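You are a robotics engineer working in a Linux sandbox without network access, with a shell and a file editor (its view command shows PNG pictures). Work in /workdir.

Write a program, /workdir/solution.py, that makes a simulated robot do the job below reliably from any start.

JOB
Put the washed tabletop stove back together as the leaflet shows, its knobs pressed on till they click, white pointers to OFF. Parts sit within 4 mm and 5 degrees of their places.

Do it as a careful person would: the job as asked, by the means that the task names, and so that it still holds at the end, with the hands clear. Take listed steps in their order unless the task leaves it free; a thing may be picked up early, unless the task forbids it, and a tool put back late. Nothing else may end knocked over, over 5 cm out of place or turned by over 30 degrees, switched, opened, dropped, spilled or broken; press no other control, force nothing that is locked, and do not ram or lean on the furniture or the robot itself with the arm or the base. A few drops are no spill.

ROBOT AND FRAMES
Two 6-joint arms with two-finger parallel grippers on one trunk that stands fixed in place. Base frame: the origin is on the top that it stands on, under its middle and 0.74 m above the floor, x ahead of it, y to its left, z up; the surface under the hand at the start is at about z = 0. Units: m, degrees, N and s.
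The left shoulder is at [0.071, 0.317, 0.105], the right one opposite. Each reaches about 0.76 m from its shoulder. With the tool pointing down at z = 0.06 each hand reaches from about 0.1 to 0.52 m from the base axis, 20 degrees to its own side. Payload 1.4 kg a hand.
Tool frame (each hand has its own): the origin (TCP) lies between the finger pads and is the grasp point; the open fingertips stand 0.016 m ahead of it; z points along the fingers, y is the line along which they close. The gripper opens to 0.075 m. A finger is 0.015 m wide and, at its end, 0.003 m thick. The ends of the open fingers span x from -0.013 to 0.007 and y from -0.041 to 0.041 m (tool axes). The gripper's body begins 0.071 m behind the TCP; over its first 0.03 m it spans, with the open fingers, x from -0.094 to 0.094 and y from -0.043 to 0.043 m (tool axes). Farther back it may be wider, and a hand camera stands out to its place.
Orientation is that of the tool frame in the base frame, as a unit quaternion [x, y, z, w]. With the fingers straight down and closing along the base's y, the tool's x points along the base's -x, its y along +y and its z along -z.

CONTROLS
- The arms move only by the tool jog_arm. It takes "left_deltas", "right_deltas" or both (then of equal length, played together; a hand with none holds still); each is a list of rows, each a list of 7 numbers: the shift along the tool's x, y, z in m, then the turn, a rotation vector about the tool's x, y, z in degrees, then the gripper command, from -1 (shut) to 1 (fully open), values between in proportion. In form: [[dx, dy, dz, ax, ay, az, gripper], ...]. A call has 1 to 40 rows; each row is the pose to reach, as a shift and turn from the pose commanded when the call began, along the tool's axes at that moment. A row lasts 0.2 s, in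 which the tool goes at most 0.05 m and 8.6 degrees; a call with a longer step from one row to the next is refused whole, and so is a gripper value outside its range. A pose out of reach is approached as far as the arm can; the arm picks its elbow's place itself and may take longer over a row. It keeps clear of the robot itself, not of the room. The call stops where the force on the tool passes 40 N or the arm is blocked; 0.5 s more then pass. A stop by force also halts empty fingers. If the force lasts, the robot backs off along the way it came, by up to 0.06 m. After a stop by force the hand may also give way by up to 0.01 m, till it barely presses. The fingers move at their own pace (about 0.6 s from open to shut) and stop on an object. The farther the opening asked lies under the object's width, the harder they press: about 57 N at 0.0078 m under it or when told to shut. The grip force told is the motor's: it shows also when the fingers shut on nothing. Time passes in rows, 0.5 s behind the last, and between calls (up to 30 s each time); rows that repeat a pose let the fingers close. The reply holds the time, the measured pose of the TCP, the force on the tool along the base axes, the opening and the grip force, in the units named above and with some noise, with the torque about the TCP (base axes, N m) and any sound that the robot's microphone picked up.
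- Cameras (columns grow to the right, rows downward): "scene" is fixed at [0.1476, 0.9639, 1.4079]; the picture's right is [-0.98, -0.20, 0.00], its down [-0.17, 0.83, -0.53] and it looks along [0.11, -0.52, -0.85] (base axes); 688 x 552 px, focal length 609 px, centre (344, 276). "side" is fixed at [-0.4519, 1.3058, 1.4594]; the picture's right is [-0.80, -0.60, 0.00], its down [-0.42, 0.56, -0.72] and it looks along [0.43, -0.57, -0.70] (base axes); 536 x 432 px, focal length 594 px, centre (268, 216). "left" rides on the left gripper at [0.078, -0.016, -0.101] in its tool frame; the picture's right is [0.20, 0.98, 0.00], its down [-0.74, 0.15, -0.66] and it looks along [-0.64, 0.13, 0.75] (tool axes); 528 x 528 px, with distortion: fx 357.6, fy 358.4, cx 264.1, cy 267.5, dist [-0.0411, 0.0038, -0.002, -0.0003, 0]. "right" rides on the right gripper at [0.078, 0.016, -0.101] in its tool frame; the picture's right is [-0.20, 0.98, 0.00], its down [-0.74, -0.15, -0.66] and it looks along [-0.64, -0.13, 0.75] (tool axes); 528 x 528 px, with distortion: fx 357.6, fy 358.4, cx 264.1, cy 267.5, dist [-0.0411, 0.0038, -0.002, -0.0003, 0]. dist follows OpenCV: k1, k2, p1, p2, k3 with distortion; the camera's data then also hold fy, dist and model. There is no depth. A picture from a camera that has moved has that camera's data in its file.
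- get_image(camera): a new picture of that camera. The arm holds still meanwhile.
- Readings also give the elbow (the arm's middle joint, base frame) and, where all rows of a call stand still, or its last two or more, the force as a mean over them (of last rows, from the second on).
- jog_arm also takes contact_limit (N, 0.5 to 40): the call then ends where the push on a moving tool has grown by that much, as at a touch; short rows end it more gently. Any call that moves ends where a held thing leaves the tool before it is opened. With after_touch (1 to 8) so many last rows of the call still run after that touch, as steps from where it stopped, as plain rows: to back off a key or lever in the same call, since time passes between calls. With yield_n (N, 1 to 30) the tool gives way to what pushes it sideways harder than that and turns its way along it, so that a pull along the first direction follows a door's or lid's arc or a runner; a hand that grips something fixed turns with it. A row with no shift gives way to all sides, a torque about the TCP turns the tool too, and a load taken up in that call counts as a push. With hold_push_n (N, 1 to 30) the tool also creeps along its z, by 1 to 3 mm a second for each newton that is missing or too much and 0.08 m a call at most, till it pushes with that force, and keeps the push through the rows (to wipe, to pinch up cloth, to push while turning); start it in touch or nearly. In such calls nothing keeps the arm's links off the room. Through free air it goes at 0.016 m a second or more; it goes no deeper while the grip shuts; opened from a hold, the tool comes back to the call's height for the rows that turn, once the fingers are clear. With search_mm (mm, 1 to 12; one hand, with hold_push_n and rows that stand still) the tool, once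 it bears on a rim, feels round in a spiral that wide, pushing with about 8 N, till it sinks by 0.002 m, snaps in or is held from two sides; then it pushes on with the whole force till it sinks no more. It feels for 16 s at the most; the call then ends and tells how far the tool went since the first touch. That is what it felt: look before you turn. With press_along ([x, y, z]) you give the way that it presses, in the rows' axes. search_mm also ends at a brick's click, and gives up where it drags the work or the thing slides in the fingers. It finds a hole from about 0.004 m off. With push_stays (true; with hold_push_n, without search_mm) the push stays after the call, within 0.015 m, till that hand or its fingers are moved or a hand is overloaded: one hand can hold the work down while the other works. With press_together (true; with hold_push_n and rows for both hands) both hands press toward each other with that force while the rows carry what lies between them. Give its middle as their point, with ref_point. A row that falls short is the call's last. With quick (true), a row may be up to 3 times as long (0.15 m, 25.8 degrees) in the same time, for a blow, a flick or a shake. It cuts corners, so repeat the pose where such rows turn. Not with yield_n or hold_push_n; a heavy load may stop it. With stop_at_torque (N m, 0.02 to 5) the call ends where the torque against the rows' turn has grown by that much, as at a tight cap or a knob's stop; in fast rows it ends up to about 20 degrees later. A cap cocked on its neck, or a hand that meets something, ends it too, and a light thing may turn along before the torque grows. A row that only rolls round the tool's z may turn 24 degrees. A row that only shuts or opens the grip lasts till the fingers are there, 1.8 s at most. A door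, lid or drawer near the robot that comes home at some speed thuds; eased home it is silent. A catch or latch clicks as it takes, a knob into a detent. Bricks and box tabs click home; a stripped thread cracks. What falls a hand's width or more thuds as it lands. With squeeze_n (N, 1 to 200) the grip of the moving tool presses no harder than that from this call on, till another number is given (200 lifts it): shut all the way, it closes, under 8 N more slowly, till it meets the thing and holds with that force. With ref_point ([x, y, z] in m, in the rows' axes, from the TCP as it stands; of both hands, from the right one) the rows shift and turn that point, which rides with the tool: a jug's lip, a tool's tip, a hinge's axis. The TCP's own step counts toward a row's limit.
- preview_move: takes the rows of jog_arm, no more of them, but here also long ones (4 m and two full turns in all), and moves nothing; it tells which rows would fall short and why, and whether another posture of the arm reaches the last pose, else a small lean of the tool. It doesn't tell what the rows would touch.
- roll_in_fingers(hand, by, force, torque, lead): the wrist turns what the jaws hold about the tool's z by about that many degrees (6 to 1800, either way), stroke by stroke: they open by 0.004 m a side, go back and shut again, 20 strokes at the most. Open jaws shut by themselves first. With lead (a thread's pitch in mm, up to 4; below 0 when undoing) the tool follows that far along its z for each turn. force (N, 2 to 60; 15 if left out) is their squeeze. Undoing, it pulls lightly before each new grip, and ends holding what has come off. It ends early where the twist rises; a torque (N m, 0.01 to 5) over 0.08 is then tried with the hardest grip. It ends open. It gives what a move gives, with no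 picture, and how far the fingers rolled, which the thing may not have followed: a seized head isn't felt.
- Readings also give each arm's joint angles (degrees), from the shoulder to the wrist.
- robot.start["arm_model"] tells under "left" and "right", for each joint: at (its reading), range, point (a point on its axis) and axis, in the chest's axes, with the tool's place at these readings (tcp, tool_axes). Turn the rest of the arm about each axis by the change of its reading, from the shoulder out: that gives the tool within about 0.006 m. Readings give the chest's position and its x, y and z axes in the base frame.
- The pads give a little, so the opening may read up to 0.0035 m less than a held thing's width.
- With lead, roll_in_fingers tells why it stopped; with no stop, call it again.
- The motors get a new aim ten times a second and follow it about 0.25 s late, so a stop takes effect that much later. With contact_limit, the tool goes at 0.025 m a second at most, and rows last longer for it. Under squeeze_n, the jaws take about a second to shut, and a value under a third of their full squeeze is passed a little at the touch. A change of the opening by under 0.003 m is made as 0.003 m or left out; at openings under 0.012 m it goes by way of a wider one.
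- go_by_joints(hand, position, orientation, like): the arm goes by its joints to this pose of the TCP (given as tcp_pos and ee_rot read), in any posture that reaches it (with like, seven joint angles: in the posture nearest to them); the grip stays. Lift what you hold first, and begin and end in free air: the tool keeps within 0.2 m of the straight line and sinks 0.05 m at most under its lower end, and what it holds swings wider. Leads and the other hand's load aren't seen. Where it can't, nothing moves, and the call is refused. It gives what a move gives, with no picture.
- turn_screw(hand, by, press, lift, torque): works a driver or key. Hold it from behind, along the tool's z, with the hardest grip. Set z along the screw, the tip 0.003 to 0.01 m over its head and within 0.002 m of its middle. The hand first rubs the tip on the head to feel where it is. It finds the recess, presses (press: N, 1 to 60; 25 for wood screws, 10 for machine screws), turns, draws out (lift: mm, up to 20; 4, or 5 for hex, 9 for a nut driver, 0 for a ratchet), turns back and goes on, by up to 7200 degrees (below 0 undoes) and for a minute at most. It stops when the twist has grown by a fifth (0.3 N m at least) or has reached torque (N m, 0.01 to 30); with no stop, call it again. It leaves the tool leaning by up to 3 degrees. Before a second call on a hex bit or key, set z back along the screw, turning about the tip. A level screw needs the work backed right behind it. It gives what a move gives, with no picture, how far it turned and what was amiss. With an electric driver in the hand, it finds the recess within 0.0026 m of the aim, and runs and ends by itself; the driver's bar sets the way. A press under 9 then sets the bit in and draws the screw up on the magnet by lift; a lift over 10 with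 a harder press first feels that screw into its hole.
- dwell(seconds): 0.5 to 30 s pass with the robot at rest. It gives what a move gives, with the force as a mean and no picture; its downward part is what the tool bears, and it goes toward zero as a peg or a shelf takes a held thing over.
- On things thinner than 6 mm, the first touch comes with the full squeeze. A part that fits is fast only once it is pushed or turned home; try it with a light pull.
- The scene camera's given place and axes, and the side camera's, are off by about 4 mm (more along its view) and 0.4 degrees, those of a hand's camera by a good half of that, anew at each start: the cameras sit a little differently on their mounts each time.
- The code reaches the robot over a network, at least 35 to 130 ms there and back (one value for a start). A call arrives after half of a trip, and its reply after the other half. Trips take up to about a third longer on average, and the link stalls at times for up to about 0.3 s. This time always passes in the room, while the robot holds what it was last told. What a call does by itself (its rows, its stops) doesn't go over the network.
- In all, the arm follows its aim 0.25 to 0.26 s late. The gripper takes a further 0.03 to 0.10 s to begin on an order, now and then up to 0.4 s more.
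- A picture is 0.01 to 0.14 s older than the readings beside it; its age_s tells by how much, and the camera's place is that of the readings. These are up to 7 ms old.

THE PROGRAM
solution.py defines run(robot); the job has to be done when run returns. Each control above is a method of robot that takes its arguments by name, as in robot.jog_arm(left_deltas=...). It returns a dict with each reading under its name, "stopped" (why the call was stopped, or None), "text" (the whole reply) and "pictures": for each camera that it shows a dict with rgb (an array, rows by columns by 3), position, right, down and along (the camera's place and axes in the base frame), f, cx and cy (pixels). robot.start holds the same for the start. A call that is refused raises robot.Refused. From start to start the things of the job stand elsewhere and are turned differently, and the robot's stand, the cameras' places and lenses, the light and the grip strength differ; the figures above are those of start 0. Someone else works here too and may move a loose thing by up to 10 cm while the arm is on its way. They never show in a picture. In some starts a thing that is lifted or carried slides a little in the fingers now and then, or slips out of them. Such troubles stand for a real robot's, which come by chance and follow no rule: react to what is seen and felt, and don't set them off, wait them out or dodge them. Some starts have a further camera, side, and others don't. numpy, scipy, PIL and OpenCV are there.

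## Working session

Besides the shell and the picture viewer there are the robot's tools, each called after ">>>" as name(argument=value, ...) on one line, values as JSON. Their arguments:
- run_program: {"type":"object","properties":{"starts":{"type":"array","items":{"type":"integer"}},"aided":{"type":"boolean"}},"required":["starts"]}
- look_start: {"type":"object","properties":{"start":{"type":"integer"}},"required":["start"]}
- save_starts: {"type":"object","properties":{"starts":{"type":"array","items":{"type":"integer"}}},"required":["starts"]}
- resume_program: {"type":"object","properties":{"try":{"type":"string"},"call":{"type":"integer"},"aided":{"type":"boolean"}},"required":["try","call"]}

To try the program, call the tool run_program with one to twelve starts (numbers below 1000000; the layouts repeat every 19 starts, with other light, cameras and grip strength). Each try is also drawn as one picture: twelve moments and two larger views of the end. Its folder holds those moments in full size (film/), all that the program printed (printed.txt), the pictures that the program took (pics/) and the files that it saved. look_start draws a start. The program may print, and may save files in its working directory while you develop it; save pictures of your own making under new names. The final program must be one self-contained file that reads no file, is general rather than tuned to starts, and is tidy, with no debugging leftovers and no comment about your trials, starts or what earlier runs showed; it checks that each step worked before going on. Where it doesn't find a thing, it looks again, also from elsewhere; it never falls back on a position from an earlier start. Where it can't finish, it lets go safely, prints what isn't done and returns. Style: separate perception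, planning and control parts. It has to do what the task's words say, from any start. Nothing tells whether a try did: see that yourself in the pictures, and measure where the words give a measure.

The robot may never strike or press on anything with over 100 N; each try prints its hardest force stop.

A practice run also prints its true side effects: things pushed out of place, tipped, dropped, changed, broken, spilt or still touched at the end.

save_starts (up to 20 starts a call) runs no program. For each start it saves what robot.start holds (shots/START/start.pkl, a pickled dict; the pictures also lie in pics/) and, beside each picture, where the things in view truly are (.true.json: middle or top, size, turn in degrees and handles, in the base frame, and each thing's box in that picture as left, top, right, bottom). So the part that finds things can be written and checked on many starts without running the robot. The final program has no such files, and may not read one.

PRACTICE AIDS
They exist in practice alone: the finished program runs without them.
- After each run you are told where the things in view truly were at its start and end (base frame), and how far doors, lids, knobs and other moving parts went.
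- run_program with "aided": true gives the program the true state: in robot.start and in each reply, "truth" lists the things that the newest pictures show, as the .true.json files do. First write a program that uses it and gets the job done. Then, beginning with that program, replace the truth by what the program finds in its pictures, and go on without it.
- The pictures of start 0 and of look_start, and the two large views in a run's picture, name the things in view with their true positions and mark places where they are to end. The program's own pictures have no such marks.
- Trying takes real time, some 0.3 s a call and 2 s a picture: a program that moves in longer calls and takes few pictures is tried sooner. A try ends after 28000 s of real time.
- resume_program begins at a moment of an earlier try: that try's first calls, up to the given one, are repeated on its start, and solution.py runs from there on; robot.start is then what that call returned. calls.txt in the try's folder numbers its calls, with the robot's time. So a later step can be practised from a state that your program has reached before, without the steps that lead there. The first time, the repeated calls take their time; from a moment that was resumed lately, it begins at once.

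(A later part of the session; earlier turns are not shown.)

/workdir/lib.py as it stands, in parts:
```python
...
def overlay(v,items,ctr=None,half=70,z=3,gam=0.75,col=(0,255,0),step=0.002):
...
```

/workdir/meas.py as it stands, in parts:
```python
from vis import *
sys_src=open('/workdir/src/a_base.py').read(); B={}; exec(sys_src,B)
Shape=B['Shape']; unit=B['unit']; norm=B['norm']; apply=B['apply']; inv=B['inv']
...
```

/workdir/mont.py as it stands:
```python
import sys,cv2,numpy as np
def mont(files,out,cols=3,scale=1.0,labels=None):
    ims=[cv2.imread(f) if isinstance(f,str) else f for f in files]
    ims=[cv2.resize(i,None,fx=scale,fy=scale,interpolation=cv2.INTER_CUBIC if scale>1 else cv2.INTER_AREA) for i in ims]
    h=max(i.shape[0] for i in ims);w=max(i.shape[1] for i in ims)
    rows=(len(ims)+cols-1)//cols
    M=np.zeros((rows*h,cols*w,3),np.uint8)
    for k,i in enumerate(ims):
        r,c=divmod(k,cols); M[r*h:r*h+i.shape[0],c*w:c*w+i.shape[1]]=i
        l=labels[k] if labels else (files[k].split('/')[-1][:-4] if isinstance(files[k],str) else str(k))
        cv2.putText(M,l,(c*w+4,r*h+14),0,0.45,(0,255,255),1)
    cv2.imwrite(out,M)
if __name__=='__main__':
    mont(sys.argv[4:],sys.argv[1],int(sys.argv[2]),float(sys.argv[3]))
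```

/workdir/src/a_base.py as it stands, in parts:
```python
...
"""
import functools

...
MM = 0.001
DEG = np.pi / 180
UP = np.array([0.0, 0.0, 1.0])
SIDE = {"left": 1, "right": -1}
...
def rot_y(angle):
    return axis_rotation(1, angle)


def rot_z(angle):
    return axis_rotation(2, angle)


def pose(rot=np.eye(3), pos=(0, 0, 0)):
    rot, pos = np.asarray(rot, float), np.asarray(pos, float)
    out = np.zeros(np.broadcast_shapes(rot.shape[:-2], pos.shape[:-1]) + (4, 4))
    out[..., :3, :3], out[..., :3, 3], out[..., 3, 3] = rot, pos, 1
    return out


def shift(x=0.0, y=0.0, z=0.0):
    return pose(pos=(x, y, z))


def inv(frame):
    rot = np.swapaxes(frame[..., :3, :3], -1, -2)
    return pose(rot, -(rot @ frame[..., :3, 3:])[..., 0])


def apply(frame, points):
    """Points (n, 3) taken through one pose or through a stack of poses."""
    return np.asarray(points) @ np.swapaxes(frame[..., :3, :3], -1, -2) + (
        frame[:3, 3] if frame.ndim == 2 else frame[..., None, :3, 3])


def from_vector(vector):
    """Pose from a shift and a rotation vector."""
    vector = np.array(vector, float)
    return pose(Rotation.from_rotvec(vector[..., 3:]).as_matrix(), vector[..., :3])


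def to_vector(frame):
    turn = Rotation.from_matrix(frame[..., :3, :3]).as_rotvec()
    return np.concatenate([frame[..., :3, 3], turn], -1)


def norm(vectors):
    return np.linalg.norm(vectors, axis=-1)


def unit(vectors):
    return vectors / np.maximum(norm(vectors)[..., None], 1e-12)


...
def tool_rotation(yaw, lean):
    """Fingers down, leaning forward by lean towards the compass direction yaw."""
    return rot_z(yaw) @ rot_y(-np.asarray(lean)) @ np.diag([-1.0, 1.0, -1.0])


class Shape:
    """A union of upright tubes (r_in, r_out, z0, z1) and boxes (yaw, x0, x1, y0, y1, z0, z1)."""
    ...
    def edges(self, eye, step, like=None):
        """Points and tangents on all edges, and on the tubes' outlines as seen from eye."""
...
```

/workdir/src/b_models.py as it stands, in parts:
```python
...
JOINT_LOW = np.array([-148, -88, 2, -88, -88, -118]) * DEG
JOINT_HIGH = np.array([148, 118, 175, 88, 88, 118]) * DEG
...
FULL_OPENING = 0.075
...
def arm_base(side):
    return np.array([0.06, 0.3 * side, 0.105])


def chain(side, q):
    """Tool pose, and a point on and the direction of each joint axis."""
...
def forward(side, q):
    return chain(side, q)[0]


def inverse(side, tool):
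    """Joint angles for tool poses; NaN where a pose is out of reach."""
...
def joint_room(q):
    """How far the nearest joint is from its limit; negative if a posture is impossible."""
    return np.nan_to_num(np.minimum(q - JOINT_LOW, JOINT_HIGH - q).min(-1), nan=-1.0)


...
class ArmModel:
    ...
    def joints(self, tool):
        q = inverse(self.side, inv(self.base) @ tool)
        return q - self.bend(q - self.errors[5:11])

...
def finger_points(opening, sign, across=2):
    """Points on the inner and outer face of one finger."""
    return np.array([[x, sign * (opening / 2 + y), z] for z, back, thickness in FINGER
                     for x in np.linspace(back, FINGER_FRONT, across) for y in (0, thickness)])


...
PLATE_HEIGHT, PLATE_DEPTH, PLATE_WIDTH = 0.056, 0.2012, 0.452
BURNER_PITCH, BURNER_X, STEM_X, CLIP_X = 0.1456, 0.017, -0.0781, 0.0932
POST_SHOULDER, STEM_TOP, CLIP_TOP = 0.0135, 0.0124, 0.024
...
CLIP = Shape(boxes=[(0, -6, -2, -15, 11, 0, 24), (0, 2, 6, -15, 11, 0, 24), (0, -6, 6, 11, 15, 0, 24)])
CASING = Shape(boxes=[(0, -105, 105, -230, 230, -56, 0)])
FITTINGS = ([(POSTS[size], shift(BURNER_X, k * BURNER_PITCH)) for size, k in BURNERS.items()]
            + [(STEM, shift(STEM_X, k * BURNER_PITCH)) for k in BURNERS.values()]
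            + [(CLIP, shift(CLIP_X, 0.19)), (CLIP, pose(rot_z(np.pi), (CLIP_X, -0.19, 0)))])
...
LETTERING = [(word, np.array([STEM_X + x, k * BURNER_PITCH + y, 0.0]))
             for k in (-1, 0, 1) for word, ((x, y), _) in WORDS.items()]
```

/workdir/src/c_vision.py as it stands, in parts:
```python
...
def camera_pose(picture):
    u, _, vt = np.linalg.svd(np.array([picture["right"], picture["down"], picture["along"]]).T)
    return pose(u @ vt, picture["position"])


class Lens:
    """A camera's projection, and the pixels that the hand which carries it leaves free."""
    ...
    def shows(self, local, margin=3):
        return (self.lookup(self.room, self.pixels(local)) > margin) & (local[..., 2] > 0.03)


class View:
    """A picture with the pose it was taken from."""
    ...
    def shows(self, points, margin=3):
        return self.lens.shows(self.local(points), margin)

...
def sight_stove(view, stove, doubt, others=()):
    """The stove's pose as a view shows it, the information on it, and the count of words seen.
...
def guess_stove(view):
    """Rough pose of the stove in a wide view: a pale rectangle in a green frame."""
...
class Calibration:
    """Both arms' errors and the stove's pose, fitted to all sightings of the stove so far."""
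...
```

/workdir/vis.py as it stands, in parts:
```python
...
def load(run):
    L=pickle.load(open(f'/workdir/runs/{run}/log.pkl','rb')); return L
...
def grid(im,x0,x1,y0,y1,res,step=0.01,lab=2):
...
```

View /workdir/v/a.png

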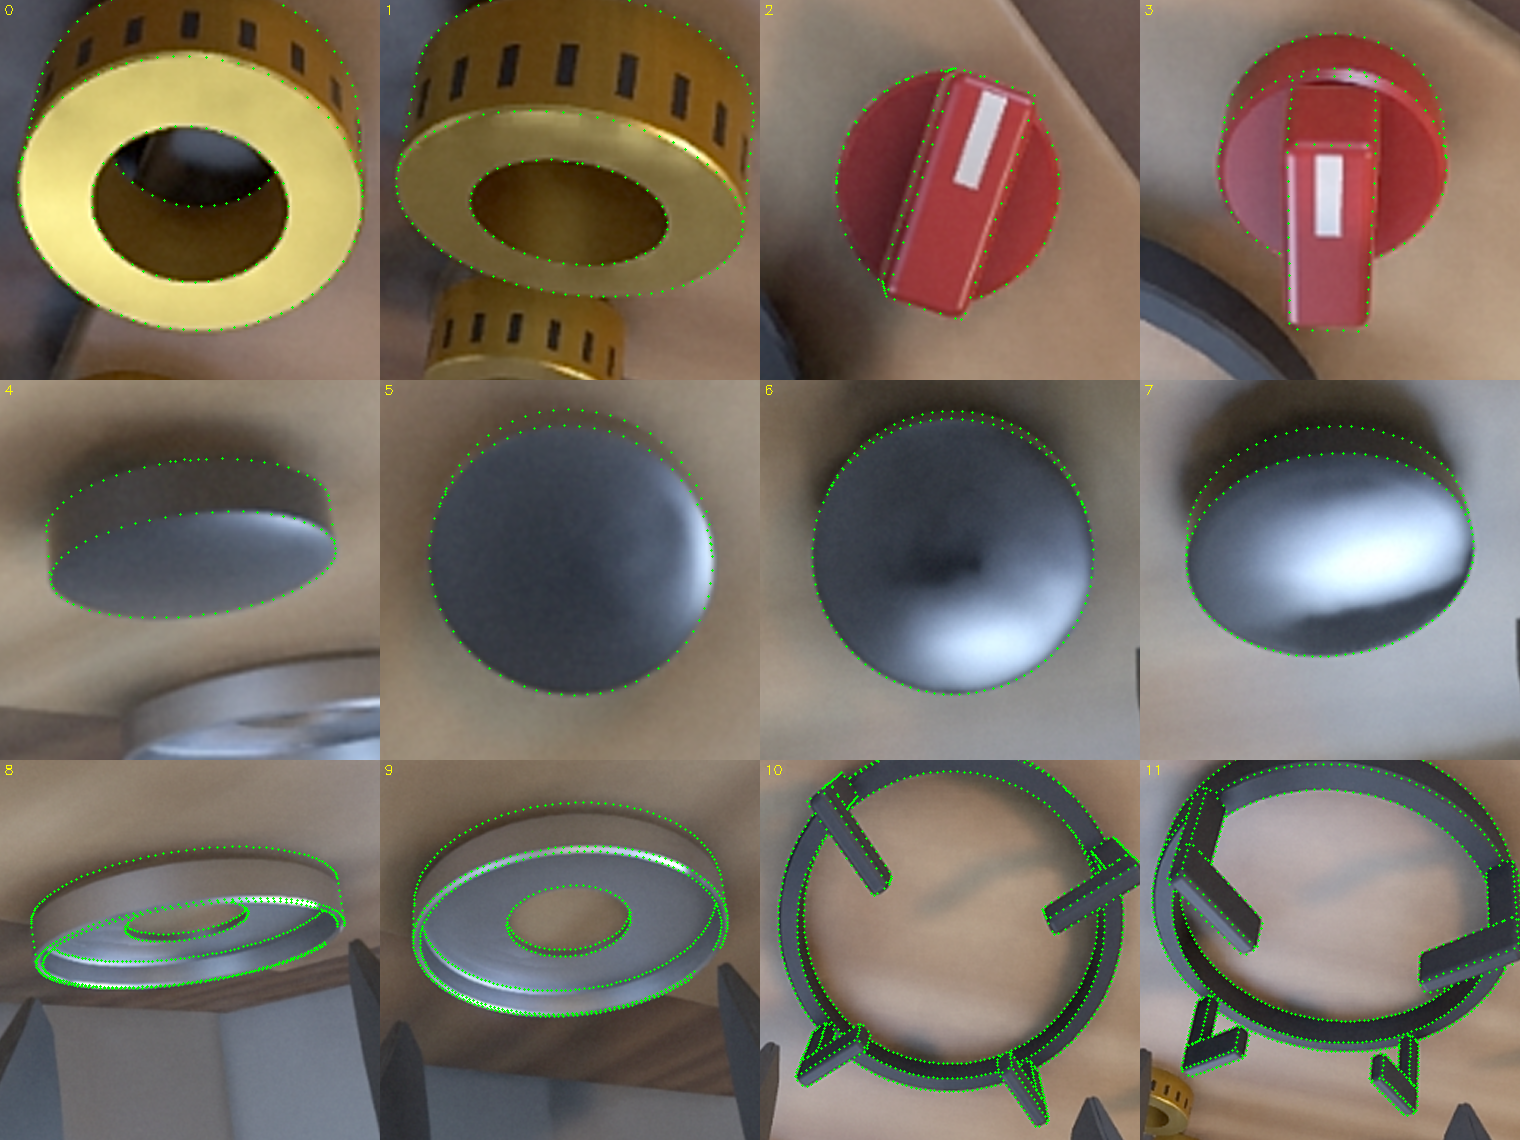

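```bash
cd /workdir; python3 - <<'E'
import re
s=open('src/b_models.py').read()
a=s.index("BURNER_PITCH, BURNER_X"); b=s.index("CASING =")
s=s[:a]+'''BURNER_PITCH, BURNER_X, STEM_X, CLIP_X = 0.1456, 0.018, -0.0783, 0.0936
BURNERS = {"large": 1, "small": 0, "medium": -1}
POSTS = {size: Shape([(0, 18.5, 0, 12), (bore, bore + 1.75, 12, 22)])
         for size, bore in (("large", 13.95), ("small", 6.35), ("medium", 9.7))}
STEM = Shape([(0, 11, 0, 2.9), (0, 2.9, 2.9, 10.6)])
CLIP = Shape(boxes=[(0, -5.8, -2.1, -14.3, 11.5, 0, 24.8), (0, 2.1, 5.8, -14.3, 11.5, 0, 24.8),
                    (0, -5.8, 5.8, 11.5, 15.4, 0, 24.8)])
'''+s[b:]
s+='''
# The leaflet leans back behind the stove; the camera pole stands between the arms.
LEAFLET = (Shape(boxes=[(0, 0, 150, -235, 235, -60, 320)]), pose(rot_y(20 * DEG), (0.122, 0, -PLATE_HEIGHT)))
POLE = (Shape([(0, 55, 0, 900)]), np.eye(4))
BOARD_HEIGHT = 0.01


@dataclasses.dataclass(eq=False)
class Kind:
    """A sort of part. Its frame has the origin in the middle of its underside, z up."""
    name: str
    family: str
    shape: Shape
    radius: float
    height: float
    turns: int      # it looks the same so many times in a full turn; 0 for round parts
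    seats: list     # its places in the stove's frame
    lead: float     # how far above its seat it first meets what guides it


def burner_seats(z, x=BURNER_X, sizes=BURNERS):
    return [shift(x, BURNERS[size] * BURNER_PITCH, z) for size in sizes]


BOWL = Kind("drip bowl", "bowl", Shape([(21.4, 50, 0, 3), (50, 52, 3, 14)]),
            0.052, 0.014, 0, burner_seats(0), 0.012)
RINGS = [Kind(size + " flame ring", "ring", Shape([(bore, radius, 0, 17)]),
              radius * MM, 0.017, 0, burner_seats(0.012, sizes=[size]), 0.010)
         for size, bore, radius in (("large", 17.9, 29), ("small", 10.3, 19.5), ("medium", 13.75, 24))]
COVERS = [Kind(size + " flame cover", "cover", Shape([(0, radius, 6, 13.1), (0, spigot, 0, 6)]),
               radius * MM, 0.014, 0, burner_seats(0.023, sizes=[size]), 0.006)
          for size, spigot, radius in (("large", 16, 30), ("small", 8.3, 20.5), ("medium", 12, 25))]
SUPPORT = Kind("pot support", "support",
               Shape([(54, 60.5, 0, 11.7)], [(yaw, *box) for yaw in (45, 135, 225, 315) for box in (
                   (55.4, 63, -2.6, 2.6, 11.7, 34), (35, 63, -2.6, 2.6, 34, 44.8))]),
               0.063, 0.045, 4, burner_seats(0), 0.014)
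GUARD = Kind("wind guard", "guard",
             Shape(boxes=[(0, -1, 1, -200, 200, 0, 67), (0, -4, 4, -200, 200, 67, 75)]),
             0.2, 0.075, 2, [shift(CLIP_X)], 0.025)
KNOB = Kind("knob", "knob", Shape([(0, 16, 0, 9.1)], [(0, -14.9, 14.9, -5.4, 5.4, 9.1, 25.2)]),
            0.016, 0.026, 1, burner_seats(0.003, STEM_X), 0.0095)
STEPS = [[BOWL], RINGS, COVERS, [SUPPORT], [GUARD], [KNOB]]
KINDS = [kind for step in STEPS for kind in step]


@dataclasses.dataclass(eq=False)
class Thing:
    """A part that has been seen."""
    kind: Kind
    frame: np.ndarray
    score: float = 0.0

    @property
    def middle(self):
        return apply(self.frame, UP * self.kind.height / 2)
'''
open('src/b_models.py','w').write(s)
s=open('src/a_base.py').read().replace('import functools','import dataclasses\nimport functools'); open('src/a_base.py','w').write(s)
E
cat > src/e_motion.py <<'E'


# ======================================================================
# Planning
# ======================================================================
@functools.lru_cache(None)
def hand_spheres(side, opening):
    """Centres in the tool frame and radii that cover fingers, housing and camera."""
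    fingers = np.vstack([finger_points(opening, sign, 5) for sign in (1, -1)])
    housing = [[x, y, -0.088] for x in np.linspace(-0.08, -0.008, 4) for y in (-0.03, 0, 0.03)]
    camera = [[x, y - 0.016 * side, z] for y in (-0.022, 0, 0.022)
              for x, z in ((0.094, -0.088), (0.062, -0.114), (0.109, -0.105), (0.08, -0.13))]
    radii = np.r_[np.clip(-0.12 * fingers[:, 2], 0, None), [0.02] * len(housing), [0.005] * len(camera)]
    return np.vstack([fingers, housing, camera]), radii


def link_spheres(side, q):
    """Centres and radii that cover the arm from the elbow to the back of the hand."""
    tool, points, _ = chain(side, q)
    nodes = [points[..., 2, :], points[..., 3, :], points[..., 4, :],
             tool[..., :3, 3] + tool[..., :3, :3] @ [-0.044, 0, -0.11]]
    centres = [a + (b - a) * k / n for a, b, n in zip(nodes, nodes[1:], (6, 2, 2)) for k in range(n + 1)]
    return np.stack(centres, -2), np.full(len(centres), 0.04)


def outline(kind):
    return kind.shape.edges(np.array([1.0, 0, 0]), 0.012)[0]


class Space:
    """The room that one arm has: floor, fixed and loose bodies, and the other arm."""

    def __init__(self, model, bodies, other_arm, floor=BOARD_HEIGHT):
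        self.model, self.bodies, self.other_arm, self.floor = model, bodies, other_arm, floor

    def gaps(self, points, radii=0.0, far=0.05):
        """Distance of each sphere from the nearest body, up to far."""
        gaps = np.minimum(points[..., 2] - self.floor, far + radii)
        for shape, frame in self.bodies:
            near = norm(points - frame[:3, 3]) < shape.reach + far + radii
            if near.any():
                gaps[near] = np.minimum(gaps[near], shape.distance(apply(inv(frame), points[near])))
        return gaps - radii

    def clearance(self, q, opening, load=None):
        """Least distance of arm, hand and load (points in the tool frame) for each posture."""
        q = np.atleast_2d(q)
        tool = self.model.tool(q)
        points, radii = hand_spheres(self.model.side, round(opening, 3))
        if load is not None:
            points, radii = np.vstack([points, load]), np.r_[radii, np.zeros(len(load))]
        links, link_radii = link_spheres(self.model.side, q)
        points, radii = np.concatenate([apply(tool, points), links], 1), np.r_[radii, link_radii]
        coarse = np.concatenate([points[:, ::12], links], 1)
        apart = norm(coarse[:, :, None] - self.other_arm).min((1, 2)) - 0.1
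        return np.minimum(self.gaps(points, radii).min(1), apart)

    def route(self, start, goal, opening, load=None):
        """Postures from start to goal: straight in the joints, arched over what is in the way."""
        share = np.linspace(0, 1, 33)[:, None]
        share = share - 0.7 * np.sin(2 * np.pi * share) / (2 * np.pi)
        ends = self.clearance([start, goal], opening, load)
        wanted = np.minimum(0.025, np.minimum(ends[0] + 0.25 * share[:, 0], ends[1] + 0.25 * (1 - share[:, 0])))
        best = -np.inf, None
        for arch, dwell in ((0, 0), (6, 0), (6, 0.2), (12, 0), (12, 0.2), (20, 0), (20, 0.25), (32, 0.25),
                            (45, 0.3)):
            across = np.clip((share - dwell) / (1 - 2 * dwell), 0, 1)
            path = start + (goal - start) * across
            rise = arch * DEG * np.sin(np.pi / 2 * np.clip(np.minimum(share, 1 - share)[:, 0] / 0.3, 0, 1))
            path[:, 1] -= rise
            path[:, 3] += np.clip(JOINT_HIGH[3] - 2 * DEG - path[:, 3], 0, rise)
            if joint_room(path[1:-1]).min() < -DEG:
                continue
            spare = (self.clearance(path, opening, load) - wanted).min()
            if spare > best[0] + 0.001:
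                best = spare, path
            if spare > -0.002:
                break
        return best[1] if best[1] is not None else start + (goal - start) * share


def parked(side):
    return np.array([75 * side, -22, 104, 80, 0, 0]) * DEG


def viewpoints(model, target, distances):
    """Postures from which the hand's camera has the target in the free part of its picture."""
    heading = np.arctan2(*(target - arm_base(model.side))[1::-1])
    yaw, lean, distance = (grid.ravel() for grid in np.meshgrid(
        heading + np.arange(-90, 91, 18) * DEG, np.arange(-30, 51, 8) * DEG, distances))
    rot = tool_rotation(yaw, lean)
    ray = rot @ model.mount[:3, :3] @ unit(np.array([0, -0.42, 1]))
    q = model.joints(pose(rot, target - ray * distance[:, None] - rot @ model.mount[:3, 3]))
    return q[joint_room(q) > 3 * DEG]


def overviews(model):
    """Postures that hold the camera high over the arm's whole working area."""
    heading, reach, height, lean, turn = (grid.ravel() for grid in np.meshgrid(
        np.arange(-100, 101, 12.5) * DEG, [0.16, 0.24, 0.32, 0.4, 0.48], [0.13, 0.19, 0.25],
        np.arange(-20, 41, 10) * DEG, np.array([-70, 0, 70]) * DEG))
    place = np.c_[reach * np.cos(heading), reach * np.sin(heading), height] + arm_base(model.side) * [1, 1, 0]
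    q = model.joints(pose(tool_rotation(heading + turn, lean), place))
    return q[joint_room(q) > 3 * DEG]


def coverage(model, lens, q, points, margin, farthest):
    """For each posture, which points its picture would show well enough."""
    camera = model.tool(q) @ model.mount
    rays = points - camera[:, None, :3, 3]
    steep = -unit(rays)[..., 2] > np.cos(60 * DEG)
    return lens.shows(apply(inv(camera), points), margin) & steep & (norm(rays) < farthest)


def first_clear(space, q, costs, opening, least=0.02):
    """The cheapest of the postures that keeps its distance from everything, or None."""
    order = np.argsort(costs)[:np.isfinite(costs).sum()]
    for k in range(0, len(order), 20):
        batch = order[k:k + 20]
        clear = space.clearance(q[batch], opening) > least
        if clear.any():
            return q[batch[clear.argmax()]]
    return None
E
cat > src/g_control.py <<'E'


# ======================================================================
# Control
# ======================================================================
class Setback(Exception):
    """A step didn't work; the caller may look again and repeat it."""


def read_pose(reply, name):
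    return pose(Rotation.from_quat(reply[name + "_ee_rot"]).as_matrix(), reply[name + "_tcp_pos"])


def posture_of(reply, name):
    side = SIDE[name]
    j = np.array(reply[name + "_joint angles"]) * DEG
    rough = np.array([-side * j[0], j[1], j[3], j[4], -side * (j[5] - np.pi / 2), -side * j[6]])
    fine = inverse(side, read_pose(reply, name))
    return fine if abs(fine - rough).max() < 0.4 * DEG else rough


class Arm:
    """One arm's readings and commands, in the joint angles that its motors read."""

    def __init__(self, robot, name):
        self.robot, self.name, self.side = robot, name, SIDE[name]
        self.read(robot.start)
        self.aim = forward(self.side, self.q)
        self.aim_known = False
        self.opening = FULL_OPENING

    def read(self, reply):
        self.reply = reply
        self.q = posture_of(reply, self.name)
        self.width = reply[self.name + "_gripper_width"]

    def play(self, poses, **options):
        """Send poses as rows of one call; returns why it was stopped, or None."""
        steps = to_vector(inv(self.aim) @ np.asarray(poses)) * ([1] * 3 + [1 / DEG] * 3)
        rows = np.c_[steps, np.full(len(steps), 2 * self.opening / FULL_OPENING - 1)]
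        self.read(self.robot.jog_arm(**{self.name + "_deltas": rows.tolist()}, **options))
        self.aim = poses[-1]
        if self.reply["stopped"] or "hold_push_n" in options:
            self.aim, self.aim_known = forward(self.side, self.q), False
        return self.reply["stopped"]

    def run(self, postures, **options):
        """Go through postures, a row each, with rows added where a step would be too long."""
        poses = [self.aim]
        for target in forward(self.side, np.clip(postures, JOINT_LOW - DEG, JOINT_HIGH + DEG)):
            origin, step = poses[-1], to_vector(inv(poses[-1]) @ target)
            count = int(max(norm(step[:3]) / 0.046, norm(step[3:]) / (8 * DEG))) + 1
            poses += [origin @ from_vector(step * (k + 1) / count) for k in range(count)]
        for k in range(1, len(poses), 40):
            stopped = self.play(poses[k:k + 40], **options)
            if stopped:
                return stopped
        return None

    def travel(self, path, speed=1.0):
        """Follow a path of postures, starting and ending gently."""
        places = forward(self.side, path)
        steps = to_vector(inv(places[:-1]) @ places[1:])
        length = np.r_[0, np.cumsum(np.maximum.reduce([
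            norm(steps[:, :3]) / 0.04, norm(steps[:, 3:]) / (7 * DEG),
            abs(np.diff(path, axis=0)).max(1) / (8 * DEG)]) + 1e-6)]
        count = int(length[-1] / speed) + 4
        pace = np.minimum(np.minimum(np.arange(1, count + 1), np.arange(count, 0, -1)), 4)
        marks = np.cumsum(pace) / pace.sum() * length[-1]
        rows = np.stack([np.interp(marks, length, column) for column in path.T], 1)
        if self.run(np.vstack([rows, rows[-1:]])):
            raise Setback("the %s arm was stopped on its way" % self.name)

    def grip(self, opening, **options):
        self.opening = float(np.clip(opening, 0, FULL_OPENING))
        self.play([self.aim] * 5, **options)

    def rezero(self):
        """In free air, make the commanded pose known again after a stop or a push."""
        here = forward(self.side, self.q)
        try:
            self.read(self.robot.go_by_joints(
                hand=self.name, position=here[:3, 3].tolist(),
                orientation=Rotation.from_matrix(here[:3, :3]).as_quat().tolist(),
                like=list(self.reply[self.name + "_joint angles"])))
        except self.robot.Refused:
            return
        self.aim, self.aim_known = here, True
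E
cat > src/h_task.py <<'E'


# ======================================================================
# Task
# ======================================================================
class Workshop:
    """The robot together with what it knows of the table."""

    def __init__(self, robot):
        self.robot = robot
        self.arms = {name: Arm(robot, name) for name in SIDE}
        self.samples = robot.start["pictures"]
        mounts = {name: inv(read_pose(robot.start, name)) @ camera_pose(self.samples[name]) for name in SIDE}
        self.calibration = Calibration(mounts, guess_stove(self.fixed_view(self.samples["scene"])))
        self.things = []
        self.floor = 0.095

    @property
    def stove(self):
        return self.calibration.stove

    @staticmethod
    def fixed_view(picture):
        return View(picture, Lens(picture), camera_pose(picture))

    def model(self, arm):
        return self.calibration.arms[arm.name]

    def other(self, arm):
        return self.arms["left" if arm.name == "right" else "right"]

    def lens(self, arm):
        return Lens(self.samples[arm.name], self.model(arm).mount, arm.width)

    def bodies(self, without=None):
        fixed = [(shape, self.stove @ place) for shape, place in [(CASING, np.eye(4)), LEAFLET] + FITTINGS]
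        return fixed + [POLE] + [(thing.kind.shape, thing.frame) for thing in self.things if thing is not without]

    def space(self, arm, without=None):
        side = -arm.side
        hand = apply(forward(side, parked(side)), hand_spheres(side, FULL_OPENING)[0][::12])
        other = np.vstack([hand, link_spheres(side, parked(side))[0], arm_base(side)])
        return Space(self.model(arm), self.bodies(without), other, self.floor)

    def move(self, arm, goal, load=None, without=None):
        """Take an arm through free air to a posture, the other arm out of its way first."""
        other = self.other(arm)
        if abs(other.q - parked(other.side)).max() > 5 * DEG:
            self.drive(other, parked(other.side))
        self.drive(arm, goal, load, without)

    def drive(self, arm, goal, load=None, without=None):
        if not arm.aim_known:
            arm.rezero()
        path = self.space(arm, without).route(arm.q, goal, arm.width, load)
        arm.travel(path, 1.0 if load is None else 0.6)

    def picture(self, arm, doubt=None, covers=None):
        """A view from the hand's camera; with a doubt, it also sights the stove and calibrates."""
        picture = self.robot.get_image(camera=arm.name)["pictures"][arm.name]
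        read_camera = camera_pose(picture)
        view = View(picture, self.lens(arm), self.model(arm).camera(arm.q, read_camera))
        view.words = 0
        if doubt:
            covers = [(thing.kind.shape, thing.frame) for thing in self.things] if covers is None else covers
            seen, information, view.words = sight_stove(view, self.stove, doubt, covers)
            if view.words >= 3:
                stove_in_camera = inv(view.frame) @ seen
                self.calibration.add(arm.name, arm.q, read_camera, stove_in_camera, information)
                view.frame = self.stove @ inv(stove_in_camera)
        return view

    def calibrate(self, arm, count=8):
        """Look at the stove's lettering from postures as unlike each other as can be."""
        used = []
        for _ in range(2 * count):
            sightings = len(self.calibration.sightings[arm.name])
            if sightings >= count:
                break
            model, words = self.model(arm), apply(self.stove, [place for _, place in LETTERING])
            targets = apply(self.stove, [[STEM_X + 0.02, k * BURNER_PITCH / 2, 0] for k in range(-2, 3)])
            q = np.vstack([viewpoints(model, target, [0.2, 0.25, 0.3]) for target in targets])
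            seen = coverage(model, self.lens(arm), q, words, 25, 0.4).sum(1)
            weights = [1, 1, 1, 1, 1, 0.4]
            novelty = np.min([norm((q - old) * weights) for old in used], 0) if used else 0.2 * seen
            posture = first_clear(self.space(arm), q, np.where(seen >= 5, -novelty - 0.03 * seen, np.inf),
                                  arm.width)
            if posture is None:
                break
            used.append(posture)
            self.move(arm, posture)
            self.picture(arm, 0.02 if sightings < 2 else 0.005 if sightings < 5 else 0.002)
        return len(self.calibration.sightings[arm.name]) >= 3

    def table_points(self, arm):
        x, y = (grid.ravel() for grid in np.meshgrid(np.arange(0.03, 0.7, 0.03), np.arange(-0.9, 0.9, 0.03)))
        points = np.c_[x, y, 0 * x + BOARD_HEIGHT]
        reach = norm((points - arm_base(arm.side))[:, :2])
        beside = apply(inv(self.stove), points)[:, 1] * arm.side > 0.25
        return points[beside & (reach > 0.11) & (reach < 0.69)]

    def sweep(self, arm, points, most):
        """Views that between them show the points, each adding as many as it can."""
        q = overviews(self.model(arm))
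        shown = coverage(self.model(arm), self.lens(arm), q, points, 30, 0.5)
        worth = np.ones(len(points))
        for _ in range(most):
            gain = shown @ worth
            posture = first_clear(self.space(arm), q, np.where(gain > 0, -gain, np.inf), arm.width)
            if posture is None:
                return
            worth[shown[norm(q - posture).argmin()]] *= 0.1
            self.move(arm, posture)
            yield self.picture(arm)
E
cat > dev.py <<'E'


# ---------------------------------------------------------------- dev logging
import pickle as _pk, time as _tm, sys as _sys, traceback as _tb
class _Log:
    def __init__(s, r):
        s.r = r; s.start = r.start; s.Refused = r.Refused; s.f = open('log.pk', 'wb'); s.n = 0; s.truth = r.start.get('truth'); s.put('start', {}, r.start); s.clock = 0
    def put(s, name, kw, rep):
        d = dict(rep); d['pictures'] = {k: {**p, 'rgb': cv2.imencode('.png', p['rgb'])[1]} for k, p in rep.get('pictures', {}).items()}
        _pk.dump((name, kw, d), s.f); s.f.flush()
    def note(s, name, **kw): _pk.dump(('note', name, kw), s.f); s.f.flush()
    def __getattr__(s, name):
        def call(**kw):
            try: rep = getattr(s.r, name)(**kw)
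            except s.r.Refused as e: print('REFUSED', name, str(e)[:200]); _pk.dump(('refused', kw, str(e)), s.f); raise
            s.n += 1; s.put(name, kw, rep); s.truth = rep.get('truth', s.truth); s.clock = rep.get('clock', s.clock)
            if rep.get('stopped'): print('  STOP', s.n, rep['stopped'])
            return rep
        return call
E
cat > build.sh <<'E'
#!/bin/bash
# build.sh [tail files]: solution.py from src, with optional dev tails
cd /workdir; cat src/[a-z]_*.py "$@" > solution.py; python3 -m py_compile solution.py && wc -l solution.py
E
chmod +x build.sh
cat >> lib.py <<'E'
def readlog(run):
    out=[]
    with open(glob.glob(f'/workdir/runs/{run}*')[0]+'/log.pk','rb') as f:
        while True:
            try: out.append(pickle.load(f))
            except Exception: return out
def decode(p): return {**p,'rgb':cv2.imdecode(p['rgb'],1)}
def truth_things(ts):
    out=[]
    for t in ts:
        for k in KINDS:
            if k.name in t['name']:
                yaw=(t['yaw']+(90 if k in(KNOB,GUARD) else 0))*DEG; th=Thing(k,pose(rot_z(yaw),np.array(t['centre'])-UP*k.height/2)); th.tilt=t['tilt']; out.append(th)
    return out
def shot(i):
    s=pickle.load(open(f'/workdir/shots/{i}/start.pkl','rb')); ts={}
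    for f in glob.glob(f'/workdir/shots/{i}/pics/*.true.json'):
        for t in json.load(open(f))['things']: ts[t['name'],tuple(t['centre'])]=t
    return s,list(ts.values())
def true_stove(ts):
    t=[t for t in ts if 'tabletop stove' in t['name']][0]; return pose(rot_z((t['yaw']+90)*DEG),[*t['centre'][:2],PLATE_HEIGHT])@shift(-0.007)
E
cat > t.py <<'E'
from lib import *
ims=[]
for i in range(19):
    s,ts=shot(i); S=true_stove(ts); p=s['pictures']['scene']; v=View(p,Lens(p),camera_pose(p))
    ims.append(overlay(v,[(LEAFLET[0],S@LEAFLET[1]),(CASING,S,(0,0,255))],apply(S,np.array([0.15,0,0.05])),170,0.95,step=0.008))
mont(ims,'v/a.png',5)
print(forward(1,parked(1)))
E
export OMP_NUM_THREADS=1; python3 t.py
```

```text
[[-0.25 -0.97  0.08  0.11]
 [-0.92  0.26  0.3   0.48]
 [-0.31  0.   -0.95  0.2 ]
 [ 0.    0.    0.    1.  ]]
```

View /workdir/v/a.png

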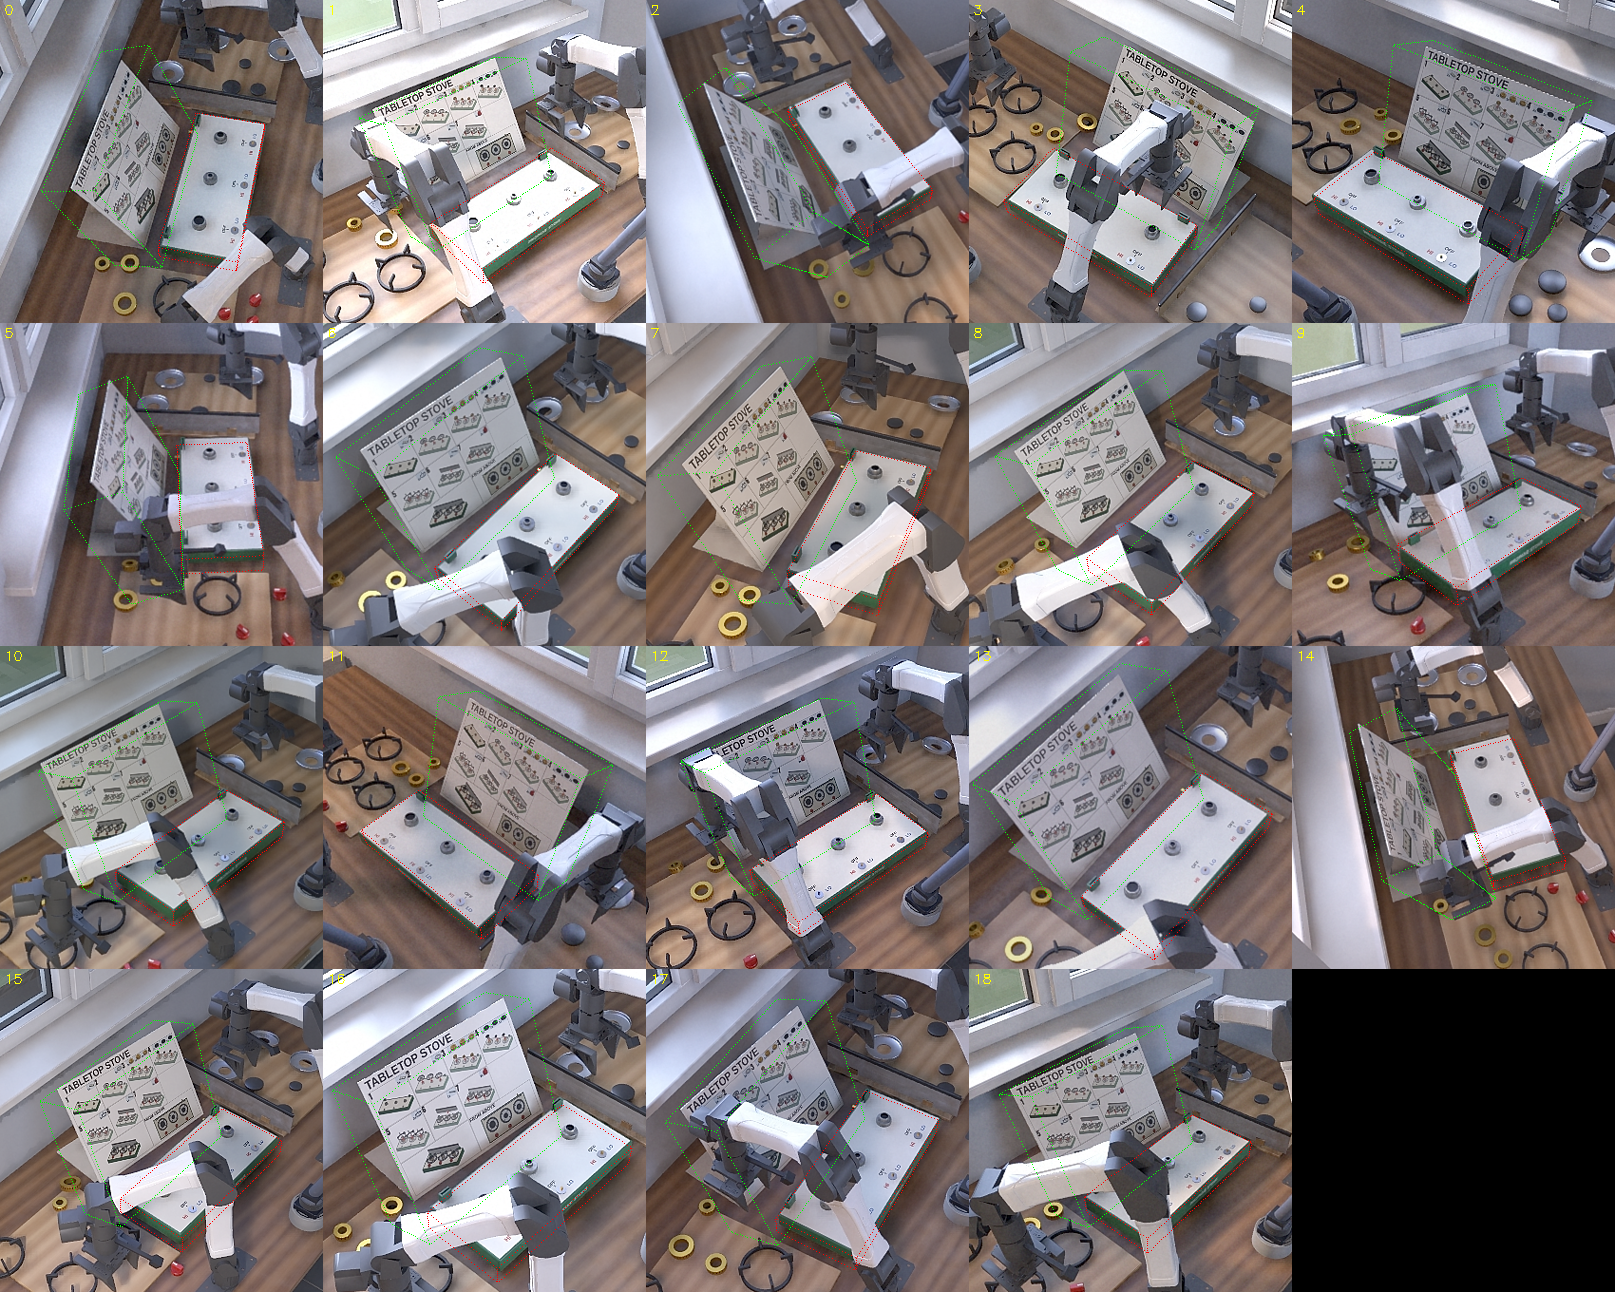

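```bash
cd /workdir; cat > tail1.py <<'E'
def run(robot):
    robot=_Log(robot); w=Workshop(robot); t0=_tm.process_time()
    try:
        for a in sorted(w.arms.values(),key=lambda a:abs(forward(a.side,a.q)[1,3])): w.drive(a,parked(a.side))
        for a in w.arms.values(): print(a.name,w.calibrate(a),len(w.calibration.sightings[a.name]),end=' ')
        robot.note('cal',stove=w.stove,errors={h:m.errors for h,m in w.calibration.arms.items()},mounts={h:m.nominal_mount for h,m in w.calibration.arms.items()})
        for a in list(w.arms.values())[::-1]:
            for v in w.sweep(a,w.table_points(a),7): robot.note('view',frame=v.frame,arm=a.name,width=a.width,tag='sweep')
            ts=[t for t in robot.truth if 'tabletop' not in t['name'] and (t['centre'][1]-w.stove[1,3])*a.side>0]
            for t in ts:
                c=np.array(t['centre']); m=w.model(a); q=viewpoints(m,c,[0.17,0.2,0.24,0.28]); ray=c-(m.tool(q)@m.mount)[:,:3,3]
                p=first_clear(w.space(a),q,norm(ray)*4+abs(np.arccos(-unit(ray)[:,2])-0.45)+0.2*abs(q[:,5]),a.width,0.005)
                if p is not None: w.move(a,p); v=w.picture(a); robot.note('view',frame=v.frame,arm=a.name,width=a.width,tag='close')
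    except Exception: _tb.print_exc(file=_sys.stdout)
    print('cpu',round(_tm.process_time()-t0),'calls',robot.n,'clock',robot.clock)
E
./build.sh dev.py tail1.py
```

```text
1083 solution.py
```

>>> run_program(starts=[3], aided=true)

```text
start 3: the program ran to its end; ended at 195 s after 106 calls; force stops 0; side effects: none; picture: runs/008_start3/film.png
truly, at the start (base frame, m): green tabletop stove middle [0.33, -0.195, 0.04], turned -86.0 degrees; drip bowl middle [0.569, -0.682, 0.017], turned 169.0 degrees; large flame ring middle [0.558, 0.059, 0.016], turned 12.0 degrees; large flame cover middle [0.358, -0.773, 0.017], turned 152.0 degrees; pot support middle [0.369, 0.323, 0.033], turned -178.0 degrees; drip bowl middle [0.481, -0.815, 0.015], turned -169.0 degrees; small flame ring middle [0.45, 0.157, 0.019], turned -179.0 degrees; small flame cover middle [0.362, -0.651, 0.017], turned -83.0 degrees; pot support middle [0.34, 0.14, 0.033], turned -90.0 degrees; drip bowl middle [0.214, -0.763, 0.017], turned -64.0 degrees; medium flame ring middle [0.465, 0.098, 0.019], turned -90.0 degrees; medium flame cover middle [0.256, -0.545, 0.017], turned -91.0 degrees; pot support middle [0.515, 0.279, 0.033], turned 86.0 degrees; wind guard middle [0.393, -0.484, 0.048], turned -1.0 degrees; red stove knob middle [0.221, 0.25, 0.023], turned -19.0 degrees; red stove knob middle [0.142, 0.166, 0.013], turned -14.0 degrees
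truly, at the end (base frame, m): green tabletop stove middle [0.33, -0.195, 0.04], turned -86.0 degrees; drip bowl middle [0.569, -0.682, 0.017], turned 169.0 degrees; large flame ring middle [0.558, 0.059, 0.016], turned 12.0 degrees; large flame cover middle [0.358, -0.773, 0.017], turned 152.0 degrees; pot support middle [0.369, 0.323, 0.033], turned -178.0 degrees; drip bowl middle [0.481, -0.815, 0.015], turned -169.0 degrees; small flame ring middle [0.45, 0.157, 0.019], turned -179.0 degrees; small flame cover middle [0.362, -0.651, 0.017], turned -83.0 degrees; pot support middle [0.34, 0.14, 0.033], turned -90.0 degrees; drip bowl middle [0.214, -0.763, 0.017], turned -64.0 degrees; medium flame ring middle [0.465, 0.098, 0.019], turned -90.0 degrees; medium flame cover middle [0.256, -0.545, 0.017], turned -91.0 degrees; pot support middle [0.515, 0.279, 0.033], turned 86.0 degrees; wind guard middle [0.393, -0.484, 0.048], turned -1.0 degrees; red stove knob middle [0.221, 0.25, 0.023], turned -19.0 degrees; red stove knob middle [0.142, 0.166, 0.013], turned -14.0 degrees
left True 8 right True 8 cpu 7 calls 106 clock 194.8
```

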